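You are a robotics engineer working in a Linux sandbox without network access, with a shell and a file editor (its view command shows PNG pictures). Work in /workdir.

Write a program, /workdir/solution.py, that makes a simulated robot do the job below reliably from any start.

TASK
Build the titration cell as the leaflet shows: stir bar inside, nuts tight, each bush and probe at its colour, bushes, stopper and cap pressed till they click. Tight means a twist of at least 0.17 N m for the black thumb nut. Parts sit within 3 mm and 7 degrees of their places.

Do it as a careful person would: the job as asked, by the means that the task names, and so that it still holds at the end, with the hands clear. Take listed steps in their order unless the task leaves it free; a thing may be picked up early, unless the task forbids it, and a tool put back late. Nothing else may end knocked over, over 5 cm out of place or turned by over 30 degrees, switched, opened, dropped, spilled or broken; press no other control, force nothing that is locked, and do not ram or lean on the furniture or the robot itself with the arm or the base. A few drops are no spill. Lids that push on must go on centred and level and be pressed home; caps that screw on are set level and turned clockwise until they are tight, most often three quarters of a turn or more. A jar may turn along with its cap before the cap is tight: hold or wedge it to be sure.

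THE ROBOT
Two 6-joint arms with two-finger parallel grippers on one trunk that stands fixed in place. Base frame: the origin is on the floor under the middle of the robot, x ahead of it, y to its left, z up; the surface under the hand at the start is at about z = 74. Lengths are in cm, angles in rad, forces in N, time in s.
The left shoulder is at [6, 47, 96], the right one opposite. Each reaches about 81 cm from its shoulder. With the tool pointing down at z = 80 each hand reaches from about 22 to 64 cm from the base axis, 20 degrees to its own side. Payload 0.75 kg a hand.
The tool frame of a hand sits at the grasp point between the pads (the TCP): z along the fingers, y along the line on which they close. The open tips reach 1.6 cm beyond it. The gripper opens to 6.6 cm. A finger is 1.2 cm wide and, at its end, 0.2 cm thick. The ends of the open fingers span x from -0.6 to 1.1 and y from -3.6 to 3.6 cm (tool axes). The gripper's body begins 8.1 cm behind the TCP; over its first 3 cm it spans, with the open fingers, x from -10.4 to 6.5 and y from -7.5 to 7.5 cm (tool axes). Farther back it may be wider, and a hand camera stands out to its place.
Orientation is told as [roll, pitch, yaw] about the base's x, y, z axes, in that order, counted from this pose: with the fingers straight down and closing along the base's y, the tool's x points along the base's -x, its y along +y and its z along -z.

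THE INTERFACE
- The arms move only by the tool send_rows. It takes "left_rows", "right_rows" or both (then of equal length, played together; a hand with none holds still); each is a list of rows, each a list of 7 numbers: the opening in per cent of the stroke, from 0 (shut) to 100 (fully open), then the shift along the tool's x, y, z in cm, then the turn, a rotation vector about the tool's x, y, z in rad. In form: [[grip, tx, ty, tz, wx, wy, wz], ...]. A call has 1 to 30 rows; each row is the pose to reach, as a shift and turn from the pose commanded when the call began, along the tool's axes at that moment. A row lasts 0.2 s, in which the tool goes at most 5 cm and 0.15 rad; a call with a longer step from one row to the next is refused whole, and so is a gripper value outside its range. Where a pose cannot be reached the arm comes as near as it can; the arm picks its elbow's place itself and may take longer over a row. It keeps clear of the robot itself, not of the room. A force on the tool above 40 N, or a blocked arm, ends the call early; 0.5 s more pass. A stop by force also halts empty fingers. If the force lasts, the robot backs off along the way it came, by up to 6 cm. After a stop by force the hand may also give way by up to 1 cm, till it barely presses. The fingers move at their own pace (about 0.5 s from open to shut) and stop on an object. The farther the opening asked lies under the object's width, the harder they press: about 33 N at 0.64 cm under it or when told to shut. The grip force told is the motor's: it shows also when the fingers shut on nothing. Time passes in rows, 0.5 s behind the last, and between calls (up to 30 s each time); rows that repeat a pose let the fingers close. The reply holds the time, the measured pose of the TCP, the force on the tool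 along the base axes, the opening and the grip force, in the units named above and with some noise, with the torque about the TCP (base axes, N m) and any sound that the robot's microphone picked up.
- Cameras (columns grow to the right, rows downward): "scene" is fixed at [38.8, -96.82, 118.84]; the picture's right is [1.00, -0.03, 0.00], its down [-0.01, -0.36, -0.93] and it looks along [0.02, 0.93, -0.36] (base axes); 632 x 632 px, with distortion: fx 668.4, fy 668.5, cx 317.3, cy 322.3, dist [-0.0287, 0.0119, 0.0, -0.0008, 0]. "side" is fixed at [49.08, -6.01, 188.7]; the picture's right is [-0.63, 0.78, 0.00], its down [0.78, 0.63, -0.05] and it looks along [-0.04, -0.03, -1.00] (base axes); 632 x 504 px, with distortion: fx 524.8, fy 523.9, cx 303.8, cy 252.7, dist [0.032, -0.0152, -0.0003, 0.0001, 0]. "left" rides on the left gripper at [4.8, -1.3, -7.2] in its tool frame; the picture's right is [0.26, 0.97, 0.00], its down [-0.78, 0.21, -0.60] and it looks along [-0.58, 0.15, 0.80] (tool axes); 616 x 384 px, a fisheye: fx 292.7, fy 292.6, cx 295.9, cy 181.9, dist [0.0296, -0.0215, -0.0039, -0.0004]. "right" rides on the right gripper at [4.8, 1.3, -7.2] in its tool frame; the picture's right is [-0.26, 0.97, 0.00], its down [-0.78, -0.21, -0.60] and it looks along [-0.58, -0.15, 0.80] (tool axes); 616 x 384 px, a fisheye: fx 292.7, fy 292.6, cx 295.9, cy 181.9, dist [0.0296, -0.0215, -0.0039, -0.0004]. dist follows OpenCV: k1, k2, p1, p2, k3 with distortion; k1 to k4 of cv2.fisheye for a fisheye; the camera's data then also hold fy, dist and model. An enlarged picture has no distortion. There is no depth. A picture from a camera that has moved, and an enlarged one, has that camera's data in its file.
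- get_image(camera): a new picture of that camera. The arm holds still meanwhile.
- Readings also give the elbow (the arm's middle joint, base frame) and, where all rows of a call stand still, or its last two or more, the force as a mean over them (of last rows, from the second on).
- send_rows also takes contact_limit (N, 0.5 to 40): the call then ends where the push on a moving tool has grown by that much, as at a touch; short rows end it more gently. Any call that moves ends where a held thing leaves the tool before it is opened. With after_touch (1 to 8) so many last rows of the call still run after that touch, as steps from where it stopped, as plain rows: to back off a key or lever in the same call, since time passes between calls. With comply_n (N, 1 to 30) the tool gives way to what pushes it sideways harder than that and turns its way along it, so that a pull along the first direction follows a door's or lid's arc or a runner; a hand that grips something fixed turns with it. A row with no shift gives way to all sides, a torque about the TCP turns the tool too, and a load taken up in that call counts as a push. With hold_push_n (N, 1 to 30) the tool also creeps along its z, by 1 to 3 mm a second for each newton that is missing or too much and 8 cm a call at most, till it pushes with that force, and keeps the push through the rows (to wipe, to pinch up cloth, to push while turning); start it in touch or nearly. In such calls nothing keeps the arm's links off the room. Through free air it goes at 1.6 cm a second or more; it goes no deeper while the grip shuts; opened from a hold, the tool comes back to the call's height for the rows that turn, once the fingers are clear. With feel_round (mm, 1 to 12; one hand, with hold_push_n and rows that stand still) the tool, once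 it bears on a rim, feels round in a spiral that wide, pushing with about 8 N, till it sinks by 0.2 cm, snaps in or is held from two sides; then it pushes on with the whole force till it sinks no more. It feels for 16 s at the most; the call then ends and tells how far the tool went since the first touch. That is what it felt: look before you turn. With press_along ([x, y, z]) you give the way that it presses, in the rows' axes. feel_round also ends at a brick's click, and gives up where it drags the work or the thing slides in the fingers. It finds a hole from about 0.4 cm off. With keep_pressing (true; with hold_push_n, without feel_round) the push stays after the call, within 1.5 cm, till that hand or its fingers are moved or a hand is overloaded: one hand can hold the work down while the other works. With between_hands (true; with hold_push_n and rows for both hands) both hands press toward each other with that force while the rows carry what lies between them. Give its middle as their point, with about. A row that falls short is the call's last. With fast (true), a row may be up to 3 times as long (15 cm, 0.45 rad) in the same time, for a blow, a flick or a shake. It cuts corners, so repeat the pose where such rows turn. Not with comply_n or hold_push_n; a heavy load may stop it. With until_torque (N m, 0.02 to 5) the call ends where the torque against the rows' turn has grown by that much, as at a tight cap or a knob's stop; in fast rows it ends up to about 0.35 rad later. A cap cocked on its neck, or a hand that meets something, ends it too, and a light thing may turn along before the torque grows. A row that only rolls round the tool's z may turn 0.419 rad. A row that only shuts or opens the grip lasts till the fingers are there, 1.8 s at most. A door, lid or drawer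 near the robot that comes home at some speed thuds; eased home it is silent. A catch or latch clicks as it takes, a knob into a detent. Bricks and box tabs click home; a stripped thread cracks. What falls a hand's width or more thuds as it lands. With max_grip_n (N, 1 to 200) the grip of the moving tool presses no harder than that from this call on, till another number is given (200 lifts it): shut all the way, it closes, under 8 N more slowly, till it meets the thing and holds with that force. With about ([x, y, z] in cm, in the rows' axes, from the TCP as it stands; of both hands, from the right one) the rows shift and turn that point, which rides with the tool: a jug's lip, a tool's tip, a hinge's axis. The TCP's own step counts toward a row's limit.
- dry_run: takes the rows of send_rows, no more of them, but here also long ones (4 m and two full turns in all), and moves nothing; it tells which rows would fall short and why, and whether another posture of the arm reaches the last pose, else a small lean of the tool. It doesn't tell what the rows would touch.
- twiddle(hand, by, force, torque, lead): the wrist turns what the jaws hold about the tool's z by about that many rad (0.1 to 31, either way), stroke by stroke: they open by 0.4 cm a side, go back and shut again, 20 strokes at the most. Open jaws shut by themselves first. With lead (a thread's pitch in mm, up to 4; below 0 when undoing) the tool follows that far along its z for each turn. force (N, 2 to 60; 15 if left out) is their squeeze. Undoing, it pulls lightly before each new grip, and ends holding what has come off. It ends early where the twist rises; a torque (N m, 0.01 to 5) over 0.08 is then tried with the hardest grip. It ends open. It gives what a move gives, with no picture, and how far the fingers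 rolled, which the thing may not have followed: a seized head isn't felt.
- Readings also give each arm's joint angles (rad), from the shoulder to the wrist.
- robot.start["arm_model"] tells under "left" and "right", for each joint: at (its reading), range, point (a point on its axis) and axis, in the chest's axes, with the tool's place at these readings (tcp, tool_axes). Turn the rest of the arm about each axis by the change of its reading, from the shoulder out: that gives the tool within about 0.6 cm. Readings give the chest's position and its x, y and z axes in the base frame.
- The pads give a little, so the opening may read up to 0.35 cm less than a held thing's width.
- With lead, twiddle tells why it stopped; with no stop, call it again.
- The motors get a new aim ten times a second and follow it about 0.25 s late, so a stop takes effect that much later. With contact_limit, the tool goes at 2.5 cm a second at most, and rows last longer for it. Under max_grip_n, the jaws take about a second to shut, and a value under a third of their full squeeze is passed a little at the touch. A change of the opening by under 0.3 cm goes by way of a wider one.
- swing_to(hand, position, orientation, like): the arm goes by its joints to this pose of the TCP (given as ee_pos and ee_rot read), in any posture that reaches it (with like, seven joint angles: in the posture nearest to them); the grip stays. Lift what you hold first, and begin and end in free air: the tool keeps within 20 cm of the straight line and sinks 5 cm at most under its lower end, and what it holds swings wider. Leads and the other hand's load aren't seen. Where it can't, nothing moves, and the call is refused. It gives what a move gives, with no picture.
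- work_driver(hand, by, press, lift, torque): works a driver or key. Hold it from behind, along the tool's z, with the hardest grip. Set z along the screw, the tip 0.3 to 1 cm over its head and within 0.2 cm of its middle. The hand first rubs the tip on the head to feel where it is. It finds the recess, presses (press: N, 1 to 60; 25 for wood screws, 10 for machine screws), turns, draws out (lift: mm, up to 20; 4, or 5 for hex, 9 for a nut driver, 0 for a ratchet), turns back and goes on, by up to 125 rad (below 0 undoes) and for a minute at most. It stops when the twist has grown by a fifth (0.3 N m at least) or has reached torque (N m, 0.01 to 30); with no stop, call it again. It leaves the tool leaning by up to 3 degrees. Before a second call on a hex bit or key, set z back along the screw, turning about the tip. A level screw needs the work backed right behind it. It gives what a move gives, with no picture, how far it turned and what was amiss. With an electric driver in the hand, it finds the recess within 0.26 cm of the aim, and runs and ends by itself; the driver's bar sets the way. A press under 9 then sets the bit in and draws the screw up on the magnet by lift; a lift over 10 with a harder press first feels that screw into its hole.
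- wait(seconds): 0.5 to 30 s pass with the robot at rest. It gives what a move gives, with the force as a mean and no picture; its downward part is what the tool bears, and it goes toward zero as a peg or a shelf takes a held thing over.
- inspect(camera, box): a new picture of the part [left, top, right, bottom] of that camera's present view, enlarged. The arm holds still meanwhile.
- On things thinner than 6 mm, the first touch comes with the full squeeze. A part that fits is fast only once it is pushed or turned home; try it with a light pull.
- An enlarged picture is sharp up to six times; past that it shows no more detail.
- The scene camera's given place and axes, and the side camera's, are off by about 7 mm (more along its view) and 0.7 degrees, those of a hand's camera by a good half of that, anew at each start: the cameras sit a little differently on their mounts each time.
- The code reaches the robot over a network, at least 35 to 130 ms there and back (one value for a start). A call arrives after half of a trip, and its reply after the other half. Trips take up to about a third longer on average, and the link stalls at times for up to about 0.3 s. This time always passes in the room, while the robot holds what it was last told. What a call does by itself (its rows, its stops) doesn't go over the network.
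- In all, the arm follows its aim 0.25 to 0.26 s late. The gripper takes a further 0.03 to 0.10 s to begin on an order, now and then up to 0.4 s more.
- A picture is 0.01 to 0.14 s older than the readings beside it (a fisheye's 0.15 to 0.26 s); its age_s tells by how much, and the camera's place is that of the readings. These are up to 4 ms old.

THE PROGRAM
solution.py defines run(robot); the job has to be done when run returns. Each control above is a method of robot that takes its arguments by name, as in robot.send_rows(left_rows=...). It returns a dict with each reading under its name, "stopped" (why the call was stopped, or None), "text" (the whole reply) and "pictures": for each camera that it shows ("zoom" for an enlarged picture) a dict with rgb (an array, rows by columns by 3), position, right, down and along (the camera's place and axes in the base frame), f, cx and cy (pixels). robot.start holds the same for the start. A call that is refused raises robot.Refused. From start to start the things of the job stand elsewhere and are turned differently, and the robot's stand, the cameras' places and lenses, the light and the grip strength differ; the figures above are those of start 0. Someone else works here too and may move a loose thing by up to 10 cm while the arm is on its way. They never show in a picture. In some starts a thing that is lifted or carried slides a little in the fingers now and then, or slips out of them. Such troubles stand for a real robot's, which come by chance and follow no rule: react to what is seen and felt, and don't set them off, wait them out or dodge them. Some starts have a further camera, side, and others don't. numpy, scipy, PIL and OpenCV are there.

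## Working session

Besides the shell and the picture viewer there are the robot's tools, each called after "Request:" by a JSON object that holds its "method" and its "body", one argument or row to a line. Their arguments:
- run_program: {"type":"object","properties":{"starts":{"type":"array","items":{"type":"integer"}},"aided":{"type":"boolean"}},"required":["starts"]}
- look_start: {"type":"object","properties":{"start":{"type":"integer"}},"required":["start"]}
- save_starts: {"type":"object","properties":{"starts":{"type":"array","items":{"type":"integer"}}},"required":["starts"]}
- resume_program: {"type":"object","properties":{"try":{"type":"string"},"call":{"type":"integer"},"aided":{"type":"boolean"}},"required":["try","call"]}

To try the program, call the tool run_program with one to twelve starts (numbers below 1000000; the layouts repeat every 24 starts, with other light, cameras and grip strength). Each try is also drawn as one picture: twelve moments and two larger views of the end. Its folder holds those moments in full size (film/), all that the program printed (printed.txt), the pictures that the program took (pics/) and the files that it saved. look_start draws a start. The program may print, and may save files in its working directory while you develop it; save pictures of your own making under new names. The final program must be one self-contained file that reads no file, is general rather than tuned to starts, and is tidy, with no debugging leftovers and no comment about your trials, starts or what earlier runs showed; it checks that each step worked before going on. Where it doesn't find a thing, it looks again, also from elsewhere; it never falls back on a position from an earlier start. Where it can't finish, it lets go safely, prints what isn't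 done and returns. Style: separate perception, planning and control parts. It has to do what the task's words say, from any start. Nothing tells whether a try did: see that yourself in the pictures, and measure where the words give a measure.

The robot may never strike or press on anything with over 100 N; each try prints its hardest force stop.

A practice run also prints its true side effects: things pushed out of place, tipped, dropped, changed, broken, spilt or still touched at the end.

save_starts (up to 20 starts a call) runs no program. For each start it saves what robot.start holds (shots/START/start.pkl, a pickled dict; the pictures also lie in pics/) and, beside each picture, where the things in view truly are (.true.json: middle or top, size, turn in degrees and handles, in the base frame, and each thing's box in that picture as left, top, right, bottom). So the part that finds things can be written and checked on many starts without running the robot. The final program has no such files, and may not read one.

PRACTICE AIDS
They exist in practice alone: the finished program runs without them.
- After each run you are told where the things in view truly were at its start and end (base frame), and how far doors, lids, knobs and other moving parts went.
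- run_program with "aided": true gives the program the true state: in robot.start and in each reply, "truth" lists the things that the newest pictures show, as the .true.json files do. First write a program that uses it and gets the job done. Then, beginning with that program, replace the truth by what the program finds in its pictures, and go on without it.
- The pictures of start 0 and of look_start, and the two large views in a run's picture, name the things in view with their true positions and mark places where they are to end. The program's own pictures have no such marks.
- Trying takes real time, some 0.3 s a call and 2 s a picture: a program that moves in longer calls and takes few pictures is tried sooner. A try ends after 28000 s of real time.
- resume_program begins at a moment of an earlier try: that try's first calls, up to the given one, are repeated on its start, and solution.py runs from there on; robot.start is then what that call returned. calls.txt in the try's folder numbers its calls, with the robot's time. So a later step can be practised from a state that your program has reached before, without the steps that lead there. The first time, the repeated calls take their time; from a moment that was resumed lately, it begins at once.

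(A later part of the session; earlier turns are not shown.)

```bash
cd /workdir && wc -l src/*.py && cat src/b_things.py
```

```text
   344 src/a_geometry.py
   266 src/b_things.py
    99 src/c_linkage.py
   340 src/d_vision.py
   488 src/e_perception.py
   336 src/f_planning.py
   233 src/g_control.py
   428 src/h_job.py
  2534 total
# ======================================================================================
# The things of the job, and the gripper
# ======================================================================================

TABLE = 74.0

LIGHT = np.full(3, 1 / 3)
DARK = -LIGHT
EITHER = np.full(3, 9.0)
SLATE = np.array([-0.7, -1.3, 2.0])
HUE = {"red": np.array([1.0, -0.5, -0.5]), "green": np.array([-0.8, 1.0, -0.2]),
       "blue": np.array([-0.8, -0.2, 1.0]), "yellow": np.array([0.5, 0.5, -1.0]),
       "orange": np.array([1.0, 0.0, -1.0]), "purple": np.array([1.0, -2.0, 1.0])}

# The cell and its lid: x runs to the rear, y to the left; the origin lies under the middle.
STUDS = np.array([[1.4, 7.8], [1.4, -7.8]])
PORTS = {colour: 3.3 * rot_z(k * 2 * np.pi / 5)[:2, 0]
         for k, colour in enumerate(["blue", "orange", "green", "red", "yellow"])}
PLATE_TOP, VESSEL_FLOOR, POST_TOP, STUD_TOP = 3.4, 3.85, 10.0, 12.15
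VESSEL_RADIUS = 4.63
LID_TOP, BOSS_TOP = 1.0, 3.0
SPIGOT, BUSH_TOP, STEM = 1.0, 2.2, 1.4
RACK_TOP, RACK_SPAN = 6.8, 12.0
LEAFLET = 12.0              # how far behind the cell's middle the leaflet may begin
THREAD_PITCH = 0.1


def rod(radius, z0, z1, chamfer=0.0):
    return [(radius, z0), (radius, z1 - chamfer)] + [(radius - chamfer, z1)] * (chamfer > 0)


def cell_shape():
    shape = Shape(0.4)
    shape.prism(rectangle(6.52, 9.53), PLATE_TOP - 0.4, PLATE_TOP, SLATE, rims=(ORIGIN, None))
    shape.prism(rectangle(6.15, 9.12), 0.0, PLATE_TOP - 0.4, ORIGIN, rims=(DARK, None))
    shape.lathe([(5.6, PLATE_TOP), (5.6, PLATE_TOP + 1.02)], DARK, solid=False)
    shape.solids.append(slab(circle(5.6, 32), PLATE_TOP, VESSEL_FLOOR))
    shape.rim(5.0, POST_TOP + 0.03, (0, 1), (1, 0), LIGHT, LIGHT)
    shape.paint(VESSEL_RADIUS, POST_TOP + 0.03, DARK)
    inner, outer = circle(VESSEL_RADIUS, 16), circle(5.1, 16)
    shape.glass = [slab(np.vstack([inner[[k - 1, k]], outer[[k - 1, k]]]), PLATE_TOP, POST_TOP)
                   for k in range(16)]
    shape.spacing = 0.25
    for at in STUDS:
        shape.lathe([(0.635, PLATE_TOP), (0.635, POST_TOP)], EITHER, at, top=LIGHT)
        shape.lathe(rod(0.29, POST_TOP, STUD_TOP + 0.05, 0.1), EITHER, at, ends=(False, True))
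    return shape.finished()


def lid_shape():
    shape = Shape(0.3)
    rim = outline(np.vstack([circle(5.4, 72), *(circle(1.3, 24, at) for at in STUDS)]))
    shape.prism(rim, 0.0, LID_TOP, LIGHT, top=LIGHT)
    shape.spacing = 0.2
    for colour, at in PORTS.items():
        shape.paint(1.32, LID_TOP, HUE[colour], at)
        shape.paint(1.02, LID_TOP, -HUE[colour], at)
    shape.lathe([(0.9, LID_TOP), (0.9, BOSS_TOP)], EITHER, top=LIGHT, ends=(False, True))
    return shape.finished()


def stack(*sections):
    """A turned part; each section is a profile with its contrast."""
    shape = Shape(0.15)
    for k, (profile, look) in enumerate(sections):
        below = sections[k - 1][0][-1][0] if k else 0.0
        above = sections[k + 1][0][0][0] if k + 1 < len(sections) else 0.0
        shape.lathe(profile, look, top=LIGHT, ends=(below < profile[0][0], above < profile[-1][0]))
    return shape.finished()


def laid(shape):
    """How a turned part lies on its side: on the face of its hull under its middle."""
    corners = shape.hull.corners
    side = np.c_[np.hypot(corners[:, 0], corners[:, 1]), corners[:, 2]]
    planes = ConvexHull(np.vstack([side, side * [-1, 1]])).equations
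    planes = planes[planes[:, 0] > 0.9]
    pieces = shape.solids + shape.glass
    weight = np.average([piece.middle[2] for piece in pieces],
                        weights=[ConvexHull(piece.corners).volume for piece in pieces])
    out, along, offset = planes[np.argmax(planes[:, 1] * weight + planes[:, 2])]
    return Pose([0, 0, -offset], rot_y(np.pi / 2 + np.arctan2(along, out)))


@dataclass(eq=False)
class Kind:
    """A sort of part. Its origin is the middle of the end that goes in first; z is its axis."""
    shape: Shape
    colour: str
    band: tuple                 # the stretch of its axis within which the fingertips hold it
    width: float                # its width there
    entry: float = 0.0          # its way from the first touch to its seat
    sides: int = 0              # how many turns about its axis look alike; 0 for a round part
    clicks: bool = False
    thread: float = 0.0         # the last stretch of that way, which has to be screwed down
    stands: bool = True         # whether it can stand on the table
    rests: dict = field(default_factory=dict)

    def __post_init__(self):
        self.length = self.shape.hull.corners[:, 2].max()
        self.mark = UP * np.mean(self.band)
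        self.spin_slack = {0: 0.0, 1: 0.09, 6: 0.35}[self.sides]    # how far a look may err in spin
        if self.stands:
            self.rests["upright"] = Pose()
        if self.sides != 1:
            self.rests["lying"] = laid(self.shape)
        if self.stands and self.sides != 1:
            self.rests["overturned"] = Pose(UP * self.length, rot_y(np.pi))
        self.first_rest = next(iter(self.rests))    # the way in which it is laid out


def bush_kind(colour):
    shape = stack((rod(0.77, 0, SPIGOT), HUE[colour]), (rod(0.99, SPIGOT, BUSH_TOP), HUE[colour]))
    return Kind(shape, colour, (SPIGOT + 0.55, BUSH_TOP), 1.98, SPIGOT, clicks=True)


def tipped(radius, length):
    return [(radius - 0.08, 0.0), (radius, 0.12), (radius, length)]


def probe_kind(colour, shaft, shaft_radius, radius, body, pin, pin_radius, sides=0, core=None):
    """A probe; core is the profile of what shows inside a shaft of glass."""
    top = shaft + body
    shape = Shape(0.15).lathe(tipped(shaft_radius, shaft), EITHER, ends=(True, False), solid=not core)
    if core:
        shape.lathe(core, EITHER).glass.append(slab(circle(shaft_radius, 16), 0.0, shaft))
    if sides:
        shape.prism(circle(radius, sides), shaft, top - 0.1, HUE[colour])
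    else:
        shape.lathe(rod(radius, shaft, top, 0.1), HUE[colour])
    shape.lathe(rod(pin_radius, top, top + pin, 0.07), EITHER, ends=(False, True)).finished()
    return Kind(shape, colour, (shaft + 0.6, top - 0.1), 2 * radius, shaft, sides, stands=False,
                rests={"racked": Pose(UP * (RACK_TOP - shaft))})


def tube_kind(shaft=3.2):
    shape = stack((tipped(0.45, shaft), EITHER), (rod(0.8, shaft, shaft + 0.8), HUE["orange"]))
    shape.lathe(rod(0.66, shaft + 1.0, shaft + 3.5), HUE["orange"], ends=(False, True))
    shape.lathe(rod(0.8, shaft + 3.5, shaft + 4.2), EITHER, ends=(False, True), solid=False)
    shape.glass.append(slab(circle(0.8, 16), shaft + 0.8, shaft + 4.2))
    return Kind(shape.finished(), "orange", (shaft + 0.6, shaft + 4.0), 1.6, shaft, stands=False,
                rests={"racked": Pose(UP * (RACK_TOP - shaft))})


CELL = cell_shape()
BLOCK = Shape(0.2).prism(rectangle(2.0, 2.0, rounding=0.3), 0.0, 2.2, EITHER, top=EITHER)
BLOCK.paint(0.5, 2.2, DARK).finished()
VESSEL = Shape(solids=[slab(circle(5.0, 16), PLATE_TOP, POST_TOP)])
SOCKET = Shape(solids=[slab(circle(2.5, 8), 0.0, RACK_TOP)])
LID = Kind(lid_shape(), "white", (LID_TOP + 0.5, BOSS_TOP), 1.8, STUD_TOP - POST_TOP, sides=1)
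BAR = Kind(Shape(0.15).lathe([(0.25, 0), (0.44, 0.28), (0.44, 3.02), (0.25, 3.3)], LIGHT).finished(),
           "white", (0.3, 3.0), 0.9, stands=False)
NUT = Kind(stack((rod(0.72, 0, 0.4), DARK), (rod(1.24, 0.4, 1.5), DARK)).paint(0.34, 1.5, DARK),
           "black", (0.5, 1.5), 2.5, STUD_TOP - POST_TOP - LID_TOP, thread=0.62)
STOPPER = Kind(stack((rod(0.51, 0, STEM), EITHER), (rod(0.79, STEM, 3.0, 0.13), HUE["purple"])),
               "purple", (STEM + 0.55, 2.9), 1.6, STEM, clicks=True)
CAP = Kind(stack((rod(1.1, 0, 1.3, 0.09), HUE["orange"])).rim(0.8, 0, (-0.01, -1), (0.01, -1), ORIGIN, EITHER),
           "orange", (0.45, 1.3), 2.2, 0.8, clicks=True)
BUSHES = {colour: bush_kind(colour) for colour in PORTS}
PROBES = {"blue": probe_kind("blue", 6.2, 0.5, 0.75, 3.4, 0.8, 0.45, core=rod(0.15, 0.4, 6.2)),
          "yellow": probe_kind("yellow", 6.2, 0.25, 0.7, 2.4, 1.0, 0.3),
          "green": probe_kind("green", 6.2, 0.4, 0.7, 2.4, 1.0, 0.3, core=rod(0.35, 0.1, 1.25)),
          "red": probe_kind("red", 5.8, 0.3, 0.7, 2.4, 1.0, 0.3, sides=6),
          "orange": tube_kind()}


class Part(Body):
    """A loose part, and the seat on another body where it belongs."""

    def __init__(self, name, kind, host, seat):
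        super().__init__(name, kind.shape)
        self.kind, self.host, self.seat = kind, host, Pose(seat)
        self.fitted, self.last_seen = False, None
        self.leg = None         # the leg of its way that was last begun
        self.misses = 0         # how often it would not go into its seat
        self.tried = []         # the tool poses in which it could not be taken
        self.mirages = []       # the places where it seemed to be, but was not on a closer look

    def lose(self, near):
        self.pose, self.last_seen, self.fitted = None, near, False

    def doubt(self):
        self.mirages.append(self.middle)
        self.lose(self.middle)

    @property
    def home(self):
        return self.host.pose @ self.seat

    def home_for(self, pose):
        """Of the poses in which it sits right, the one nearest to a pose."""
        home, sides = self.home, self.kind.sides
        spin = (home.inverse() @ pose.turned(rot_between(pose.axis, home.axis), pose.p)).yaw
        return home.spun(spin - wrap(spin * sides) / sides if sides else spin)

    def height_of(self, pose):
        """How far over its seat it is at a pose."""
        return self.home.inverse()(pose.p)[2]

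    @property
    def is_started(self):
        """Whether it stands in the mouth of its seat, or deeper."""
        local = self.home.inverse() @ self.pose
        if self.kind is BAR:
            middle = local(BAR.mark)
            return np.hypot(*middle[:2]) < VESSEL_RADIUS and middle[2] < 1.0
        mouth = local(UP * (self.kind.entry - local.p[2]))
        return (local.p[2] < self.kind.entry - 0.1 and local.tilt < 0.2
                and np.hypot(*mouth[:2]) < 0.3)

    @property
    def is_down(self):
        """Whether it sits as deep in its seat as pushing takes it."""
        corners = self.shape.hull.corners
        rise = (self.home.inverse() @ self.pose)(corners)[:, 2] - corners[:, 2]
        return self.is_started and rise.max() < self.kind.thread + (0.35 if self.kind is LID else 0.18)


def parts_list(cell):
    """The parts, grouped by the leaflet's steps and in their order."""
    bar = Part("stir bar", BAR, cell, UP * VESSEL_FLOOR)
    lid = Part("lid", LID, cell, UP * POST_TOP)
    nuts = [Part(f"{side} thumb nut", NUT, cell, [*at, POST_TOP + LID_TOP])
            for side, at in zip(("left", "right"), STUDS)]
    bushes = {colour: Part(f"{colour} bush", kind, lid, [*PORTS[colour], LID_TOP - SPIGOT])
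              for colour, kind in BUSHES.items()}
    stopper = Part("stopper", STOPPER, lid, UP * (BOSS_TOP - STEM))
    probes = {colour: Part(f"{colour} probe", kind, bushes[colour], UP * (BUSH_TOP - kind.entry))
              for colour, kind in PROBES.items()}
    cap = Part("cap", CAP, probes["orange"], UP * (PROBES["orange"].length - CAP.entry))
    return [[bar], [lid], nuts, list(bushes.values()), [stopper], list(probes.values()), [cap]]


# The gripper, in tool axes.
STROKE = 6.6
FINGERTIP = np.array([0.38, 0.0, 1.63])
PAD = np.array([FINGERTIP[0], 0.0, 0.75])
FINGER_TIP = np.array([[0.87, 0.22], [-0.11, 0.22], [-0.11, 0.0], [0.87, 0.0]])
FINGER_BASE = np.array([[1.8, 2.5], [-1.67, 2.5], [-1.67, 0.38], [1.8, 0.38]])
FINGER_BASE_Z = -3.3
PALM = Shape(solids=[slab(rectangle(3.4, 7.5), -11.1, -8.1),
                     slab(rectangle(1.8, 2.5, (4.8, 0)), -10.0, -7.0),
                     slab(rectangle(2.7, 2.3, (-7.7, 0)), -12.5, -8.1),
                     slab(rectangle(4.5, 3.3, (-2.0, 0)), -15.0, -10.0),
                     slab(circle(3.6, 8), -22.5, -11.0)], halo=0.5)
BENCH = Body("bench", Shape(solids=[slab(rectangle(3.0, 60.0, (15.5, 0)), 80.0, 83.6),
                                    *(slab(circle(7.5, 8, (6, y)), 83.0, 99.0) for y in (-47, 47))]),
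             Pose())
FOREARM = Shape(solids=[slab(circle(3.4, 8), -2.0, 31.0)], halo=0.5)


@lru_cache(maxsize=None)
def finger_shape(width):
    """Both fingers, open by width."""
    shape = Shape(0.12, halo=0.1)
    for side in (1, -1):
        base, tip = (((corners + [0, width / 2]) * [1, side])[::side]
                     for corners in (FINGER_BASE, FINGER_TIP))
        shape.loft(at_height(base, FINGER_BASE_Z), at_height(tip, FINGERTIP[2]), DARK,
                   rims=(ORIGIN, None))
        shape.solids.append(Solid([(sign * x, side * (y + width / 2), z) for sign in (-1, 1)
                                   for x, y1, z in ((1.9, 2.5, FINGER_BASE_Z), (2.9, 3.0, -4.6),
                                                    (2.9, 3.0, -5.6), (2.2, 3.0, -8.1))
                                   for y in (0.3, y1)]))
    shape.edges = shape.edges[shape.edges[:, 0, 2] > -1.8]
    return shape.finished()
```

```bash
cd /workdir && cat src/h_job.py
```

```text
# ======================================================================================
# The job
# ======================================================================================

ATTEMPTS = 10
MOVES = 12                  # how many carries and looks one attempt at a part may take
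STANDOFF = 2.5              # how far the fingers rise off a part that they have fitted
SEARCH_RADIUS = 0.12        # how far round its aim a part is tried that keeps missing its seat
# Forces in N, downward and outward. A firm press through a probe can pop its bush; light ones
# click it in again.
TOUCH = (0.5, 0)
LIGHT_PRESSES = [TOUCH, (3, 0), (0.5, -2), (3, 0), (0.5, 2), (3, 0)]
FIRM_PRESSES = [TOUCH, (3, 0), (6, 0), *LIGHT_PRESSES, (10, 0), *LIGHT_PRESSES]
FURTHER_ROUNDS = [LIGHT_PRESSES, FIRM_PRESSES] * 2 + [LIGHT_PRESSES] * 4
LIGHT_GRIP, FIRM_GRIP = 6.0, 28.0       # N; the fingers slip on a nut before its thread strips
TIGHT, AMPLY_TIGHT = 0.21, 0.28         # N m, with room for the error of the reading
FIRM_STROKES = 9
NEARLY_DOWN = 0.04
TURNING_PLAY = 1.0


class Job:
    """Builds the cell, part by part."""

    def __init__(self, robot):
        self.link = Link(robot)
        self.arms = self.link.arms
        self.world = World()
        self.sight = Sight(self.link, self.arms, self.world)
        self.planner = Planner(self.arms, self.world)
        self.latches_due = 0    # the count of latches once the part at hand is fast
        self.undone = {part.name: "is not in place" for part in self.world.parts}

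    def run(self):
        try:
            self.persist(self.explore)
            self.assemble()
        except Trouble as trouble:
            print(f"Giving up: {trouble}")
        self.withdraw()
        for name, fault in self.undone.items():
            print(f"Not done: the {name} {fault}")

    def assemble(self):
        for step in self.world.steps:
            parts = self.planner.in_order(step)
            for part in parts:
                self.install(part)
            if parts[0].kind is NUT:
                self.clamp(*parts)

    def install(self, part):
        self.latches_due = self.link.latches + part.kind.clicks
        self.persist(self.fit, part)
        if part.kind is NUT:
            self.undone[part.name] = "is not tight"
        elif self.link.latches < self.latches_due:
            self.undone[part.name] = "was not heard to click"
        else:
            del self.undone[part.name]
        debug("snap", self, part.name)

    def persist(self, action, *arguments):
        """Does an action, and takes it up again from where things stand after each trouble."""
        patience = ATTEMPTS
        while True:
            try:
                return action(*arguments)
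            except Trouble as trouble:
                debug("say", "TROUBLE", trouble)
                self.take_stock()
                patience -= ATTEMPTS / 2 if isinstance(trouble, Loss) else 1
                if patience <= 0:
                    raise

    def take_stock(self):
        """Lets things come to rest, and notes what the hands have lost."""
        self.link("wait", seconds=1.5)
        for arm in self.arms:
            if arm.load and not arm.holds(arm.load):
                arm.load.lose(arm.tool(PAD))
                arm.load = None
            elif not arm.load and arm.opening == 0.0:
                arm.open_to(arm.width + RELEASE_PLAY)

    def withdraw(self):
        """Puts back what a hand still holds, and takes both hands clear."""
        for arm in self.arms:
            try:
                if arm.load:
                    self.set_down(arm, arm.load.leg.start.pose, arm.load.leg.start.rise)
                if self.world.cell.pose:
                    self.stand_by(arm)
            except Trouble as trouble:
                print(f"The {arm.side} hand is not clear: {trouble}")

    # Getting about

    def cross(self, arm, goal):
        """Takes an arm, over all that stands in its way, to a posture; False if it finds no way."""
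        if arm.is_stretched:
            arm.flex()
        for rise, over in self.planner.swings(arm, goal):
            if np.abs(rise - arm.q).max() > 0.01:
                arm.track(arm.linkage.straight_way(arm.q, rise))
            if arm.swing(over):
                arm.track(arm.linkage.straight_way(arm.q, goal))
                return True
        return False

    def travel(self, arm, goal):
        """Takes an arm to a posture in free air; if need be, the other one makes way."""
        if not (self.cross(arm, goal)
                or self.cross(arm.other, self.planner.aside(arm.other)) and self.cross(arm, goal)):
            raise Trouble(f"the {arm.side} arm finds no way")

    def is_watching(self, arm):
        return np.linalg.norm(arm.tool.p - arm.linkage.tool(self.planner.watching(arm)).p) < 2.0

    def stand_by(self, arm):
        if not self.is_watching(arm):
            self.travel(arm, self.planner.watching(arm))

    def reach(self, arm, tool):
        """Takes an arm to a tool pose, once the other one looks on."""
        self.stand_by(arm.other)
        twist = np.abs(arm.tool.twist_to(tool))
        if arm.is_adrift or max(twist[:2]) > 1.5 or max(twist[3:]) > 0.2:
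            self.travel(arm, arm.linkage.solve(tool.p, tool.R))
        elif twist[2] > 1.0:
            arm.glide(arm.tool.raised(tool.p[2] - arm.tool.p[2]))

    # Looking

    def look_from(self, arm, postures):
        views = []
        for posture in postures:
            self.travel(arm, posture)
            if arm.opening < STROKE:
                arm.open_to(STROKE)
            views.append(self.sight.take(arm))
        return views

    def explore(self):
        """Finds the cell, calibrates both arms on it, and finds the parts."""
        self.find_cell()
        views = []
        for arm in self.arms:
            self.stand_by(arm.other)
            own = self.look_from(arm, self.planner.tour(arm))
            self.sight.calibration.learn(arm, own)
            if self.sight.calibration.count(arm) < 3:
                raise Trouble(f"the {arm.side} hand's camera does not show the cell")
            views += own
        debug("explored", self, views)
        self.sight.survey([placed(view) for view in views])
        debug("snap", self, "survey")
        for part in self.world.parts:
            if part.pose is None:
                self.find(part)

    def find_cell(self):
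        if self.sight.find_cell(self.sight.take_scene(), 0.012):
            return
        for arm in self.arms:
            if self.sight.find_cell(self.look_from(arm, [self.planner.overview(arm)])[0], 0.05):
                return
        raise Loss("the cell is nowhere to be seen")

    def find(self, part):
        """Looks for a part near where it last was, and then all over the table."""
        found = []
        for place in self.planner.haunts(part):
            arm = min(self.arms, key=lambda arm: flat_distance(arm.linkage.shoulder, place))
            self.stand_by(arm.other)
            views = self.look_from(arm, self.planner.round_trip(arm, place))
            debug("finding", self, part, views, place)
            if part.host.pose and flat_distance(place, part.home.p) < 4.0:
                part.pose = self.sight.in_seat(part, views)
                if part.pose:
                    return
            found += self.sight.around(part, views, place)
            if any(match.likelihood > CONVINCING for match in found):
                break
        part.pose = likeliest(found)
        if part.pose is None:
            raise Loss(f"the {part.name} is nowhere to be seen")

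    def gauge(self, arm, part):
        if not self.is_watching(arm.other):
            self.cross(arm.other, self.planner.watching(arm.other))
        if not self.sight.gauge(arm, part):
            if arm.load is not part:
                part.lose(part.middle)
            raise Trouble(f"the {part.name} does not show at its seat")

    # Carrying

    def fit(self, part):
        """Brings a part to its own place, by way of other places if it has to."""
        for _ in range(MOVES):
            if any(arm.load for arm in self.arms):
                self.deliver(part.leg)
            elif part.pose is None:
                self.find(part)
            elif not part.is_started:
                self.pick(part)
            elif part.kind is BAR or self.secure(part.leg):
                part.fitted = True
                return
        raise Trouble(f"the {part.name} gets no nearer to its place")

    def pick(self, part):
        leg = self.approach(part)
        if np.linalg.norm(leg.start.pose.twist_to(part.pose)[3:]) > 0.15:
            leg = self.approach(part)
        part.tried.append(leg.pick)
        self.grasp(leg.arm, part, leg.hold)
        part.tried.pop()
        leg.arm.glide(leg.arm.tool.raised(leg.start.rise))

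    def approach(self, part):
        """Plans a part's way, takes a hand over it and looks at it closely; gives the first leg."""
        legs = self.planner.route(part)
        if not legs:
            part.doubt()
            raise Trouble(f"there is no way to bring the {part.name} to its place")
        leg = part.leg = legs[0]
        debug("say", "leg", part.name, [(l.arm.side, round(np.degrees(np.pi - l.pick.tilt)), round(l.cost, 1)) for l in legs])
        self.reach(leg.arm, leg.pick.raised(HOVER))
        leg.arm.open_to(leg.opening)
        if not self.sight.spot(leg.arm, part):
            part.tried.append(leg.pick)
            part.doubt()
            raise Trouble(f"the {part.name} is not where it was")
        return leg

    def grasp(self, arm, part, hold):
        """Comes down on a part from over it, and takes it in a given hold."""
        tool = part.pose @ hold.inverse()
        arm.glide(tool.raised(max(arm.tool.p[2] - tool.p[2] - 1.0, 1.0)), tool)
        arm.settle(tool, PAD, spread((0.13, 0.13, 0.15), 0.03))
        arm.shut()
        debug("grip", arm.width, hold.twist_to(arm.tool.inverse() @ part.pose))
        if not arm.holds(part):
            part.doubt()
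            raise Trouble(f"the fingers missed the {part.name}")
        hold = arm.tool.inverse() @ part.pose
        arm.load, arm.hold = part, hold.shifted(-hold(part.kind.mark) * [0, 1, 0])

    def release(self, arm, rise):
        """Lets go of the load without pulling at it, and rises."""
        part = arm.load
        arm.press(arm.q, *TOUCH)
        part.pose, arm.load = arm.tool @ arm.hold, None
        arm.open_to(part.kind.width + RELEASE_PLAY)
        arm.glide(arm.tool.raised(rise))

    def set_down(self, arm, pose, rise, sink=0.2):
        part, tool = arm.load, pose @ arm.hold.inverse()
        self.reach(arm, tool.raised(rise))
        arm.glide(tool.raised(-sink), pace=1.0)
        self.release(arm, rise)
        part.pose = pose

    def deliver(self, leg):
        """Takes the load to the end of a leg, and lets go of it there."""
        arm, part = leg.arm, leg.arm.load
        if not leg.end.is_last:
            self.set_down(arm, leg.goal, leg.end.rise)
        elif part.kind is BAR:
            self.set_down(arm, leg.goal, leg.end.rise, sink=0.0)
            part.lose(part.home.p)
        else:
            self.reach(arm, (leg.goal @ arm.hold.inverse()).raised(leg.end.rise))
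            self.gauge(arm, part)
            self.enter(arm)
            self.push_home(arm, FIRM_PRESSES)

    # Fitting

    def secure(self, leg):
        """Checks a part in its seat, and presses it anew till it is seen and heard to be home."""
        arm, part = leg.arm, leg.end.part
        self.reach(arm, (part.pose @ leg.hold.inverse()).raised(STANDOFF))
        for presses in [*FURTHER_ROUNDS, None]:
            self.gauge(arm, part)
            debug("say", "  at", part.home_for(part.pose).twist_to(part.pose)[:5], part.is_down, self.link.latches - self.latches_due)
            if part.is_down and (self.link.latches >= self.latches_due or not presses):
                part.pose = part.pose if part.host is self.world.cell else part.home_for(part.pose)
                return True
            if not part.is_started:
                return False
            if presses:
                presses = presses if part.is_down else FIRM_PRESSES
                arm.open_to(part.kind.width + RELEASE_PLAY)
                self.grasp(arm, part, leg.hold)
                self.push_home(arm, presses)
        raise Trouble(f"the {part.name} does not go home")

    def enter(self, arm):
        """Starts the load into its seat; the shoulder alone takes it over the last of the way."""
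        part, kind = arm.load, arm.load.kind
        if part.misses > 1:
            arm.hold = arm.hold @ Pose(rot_z(2.4 * part.misses) @ [SEARCH_RADIUS, 0, 0])
        tip = arm.hold.p
        mouth = arm.line_to(arm.over_seat(kind.entry), 9.0)[-1]
        lift = np.eye(6)[1] / arm.linkage.jacobian(mouth, arm.linkage.tool(mouth)(tip))[2, 1]
        poise = arm.bias @ arm.linkage.tool(mouth + 0.4 * lift)
        arm.glide(poise)
        arm.settle(poise, tip, spread((0.06, 0.06, 0.25), (0.02, 0.02, 0.008 if kind is LID else 0.1)), 6)
        down = arm.q - lift * (arm.height - kind.entry + 0.2)
        arm.track([(arm.q + down) / 2, down])
        debug("enter", self, arm)
        for depth in (0.8, 1.4):
            arm.glide(arm.over_seat(kind.entry - depth), pace=0.3)
            debug("enter", self, arm)
            if arm.height < kind.entry - 0.35:
                return
        part.misses += 1
        raise Trouble(f"the {part.name} does not go into its seat")

    def push_home(self, arm, presses):
        """Takes the load down its seat in stages, presses it till it is home, and lets go."""
        part, kind = arm.load, arm.load.kind
        for height in np.arange(kind.thread + 0.1, arm.height - 0.3, 1.6)[::-1]:
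            arm.glide(arm.over_seat(height), pace=0.5)
            debug("enter", self, arm)
            if arm.height > height + 1.0:
                arm.glide(arm.over_seat(arm.height), pace=0.5)
                self.gauge(arm, part)
                if not part.is_started:
                    raise Trouble(f"the {part.name} has missed its seat")
                break
        else:
            seated = arm.line_to(arm.over_seat(kind.thread), 9.0)[-1]
            for force, outward in presses:
                arm.press(seated, force, outward)
                debug("enter", self, arm)
                if self.link.latches >= self.latches_due and (
                        kind.clicks or arm.height < kind.thread + 0.1 or force > 5):
                    break
        self.release(arm, STANDOFF)
        part.pose = part.home_for(part.pose).raised(np.clip(part.height_of(part.pose), 0.0, kind.entry - 0.2))

    # Screwing

    def clamp(self, first, second):
        """Tightens both nuts; the second is run down beforehand, so that the lid stays level."""
        self.persist(self.run_down, second, NEARLY_DOWN)
        for nut in (first, second):
            self.persist(self.tighten, nut)
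            del self.undone[nut.name]
            debug("snap", self, nut.name)

    def tighten(self, nut):
        """Runs a nut down its thread, wrenches it tight and checks that it is down."""
        arm, tools = self.run_down(nut, -NEARLY_DOWN)
        twist = self.wrench(arm, nut, tools[:len(tools) // 2 + 4][-8:])
        arm.glide(arm.tool.raised(STANDOFF))
        self.gauge(arm, nut)
        if twist < TIGHT or nut.height_of(nut.pose) > NUT.thread / 2:
            raise Trouble(f"the {nut.name} is not tight")
        nut.pose = nut.home

    def run_down(self, nut, end):
        """Turns a nut down to a height on its thread, with a light grip that slips once it is snug.

        Gives the arm that did it, and its tool poses of a stroke.
        """
        if not nut.fitted:
            self.fit(nut)
        arm, tools = self.planner.stroke(nut)
        self.reach(arm, tools[0].raised(STANDOFF + NUT.thread))
        arm.open_to(NUT.width + TURNING_PLAY)
        self.gauge(arm, nut)
        if not nut.is_down:
            nut.fitted = False
            raise Trouble(f"the {nut.name} is not on its thread")
        height, nut.pose = max(nut.height_of(nut.pose), 0.0), nut.home
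        debug("say", "  height", round(height, 2))
        arm.glide(tools[0].raised(height + 0.8))
        arm.settle(tools[0].raised(height), PAD, spread(0.15, 0.03))
        heights = np.arange(height, end, -THREAD_PITCH * STROKE_STEP / (2 * np.pi))
        for k in range(0, len(heights), len(tools) - 1):
            stroke = [tool.raised(max(heights[k], 0.0)) for tool in tools[:len(heights) - k + 1]]
            arm.settle(stroke[0], PAD, spread(0.3, 0.05))
            self.take_nut(arm, nut, LIGHT_GRIP)
            arm.glide(*stroke[1:])
            arm.open_to(NUT.width + TURNING_PLAY)
            arm.glide(*stroke[-2::-1])
        return arm, tools

    def wrench(self, arm, nut, tools):
        """Turns a snug nut on in small steps; gives the twist that at least three of them have met.

        What the joints' friction shows as twist is first read in the same steps with open fingers.
        """
        def twist_at(tool):
            arm.glide(tool)
            return arm.torque[2]

        (lead, start, *steps), twists = tools, [0.0] * 3
        arm.glide(lead, start)
        friction = np.maximum([twist_at(tool) for tool in steps], 0.0)
        debug("say", "  friction", arm.side, friction)
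        for _ in range(FIRM_STROKES):
            arm.glide(lead, start)
            self.take_nut(arm, nut, FIRM_GRIP)
            for tool, idle in zip(steps, friction):
                debug("twist", self, arm, nut, idle, tool is steps[0])
                twists = heapq.nlargest(3, [*twists, twist_at(tool) - idle])
                if min(twists) > AMPLY_TIGHT:
                    break
            debug("twist", self, arm, nut, idle, False)
            arm.open_to(NUT.width + TURNING_PLAY)
            if min(twists) > AMPLY_TIGHT:
                break
        return min(twists)

    def take_nut(self, arm, nut, grip):
        arm.shut(grip)
        if not arm.holds(nut):
            raise Trouble(f"the fingers missed the {nut.name}")


def run(robot):
    Job(robot).run()
```

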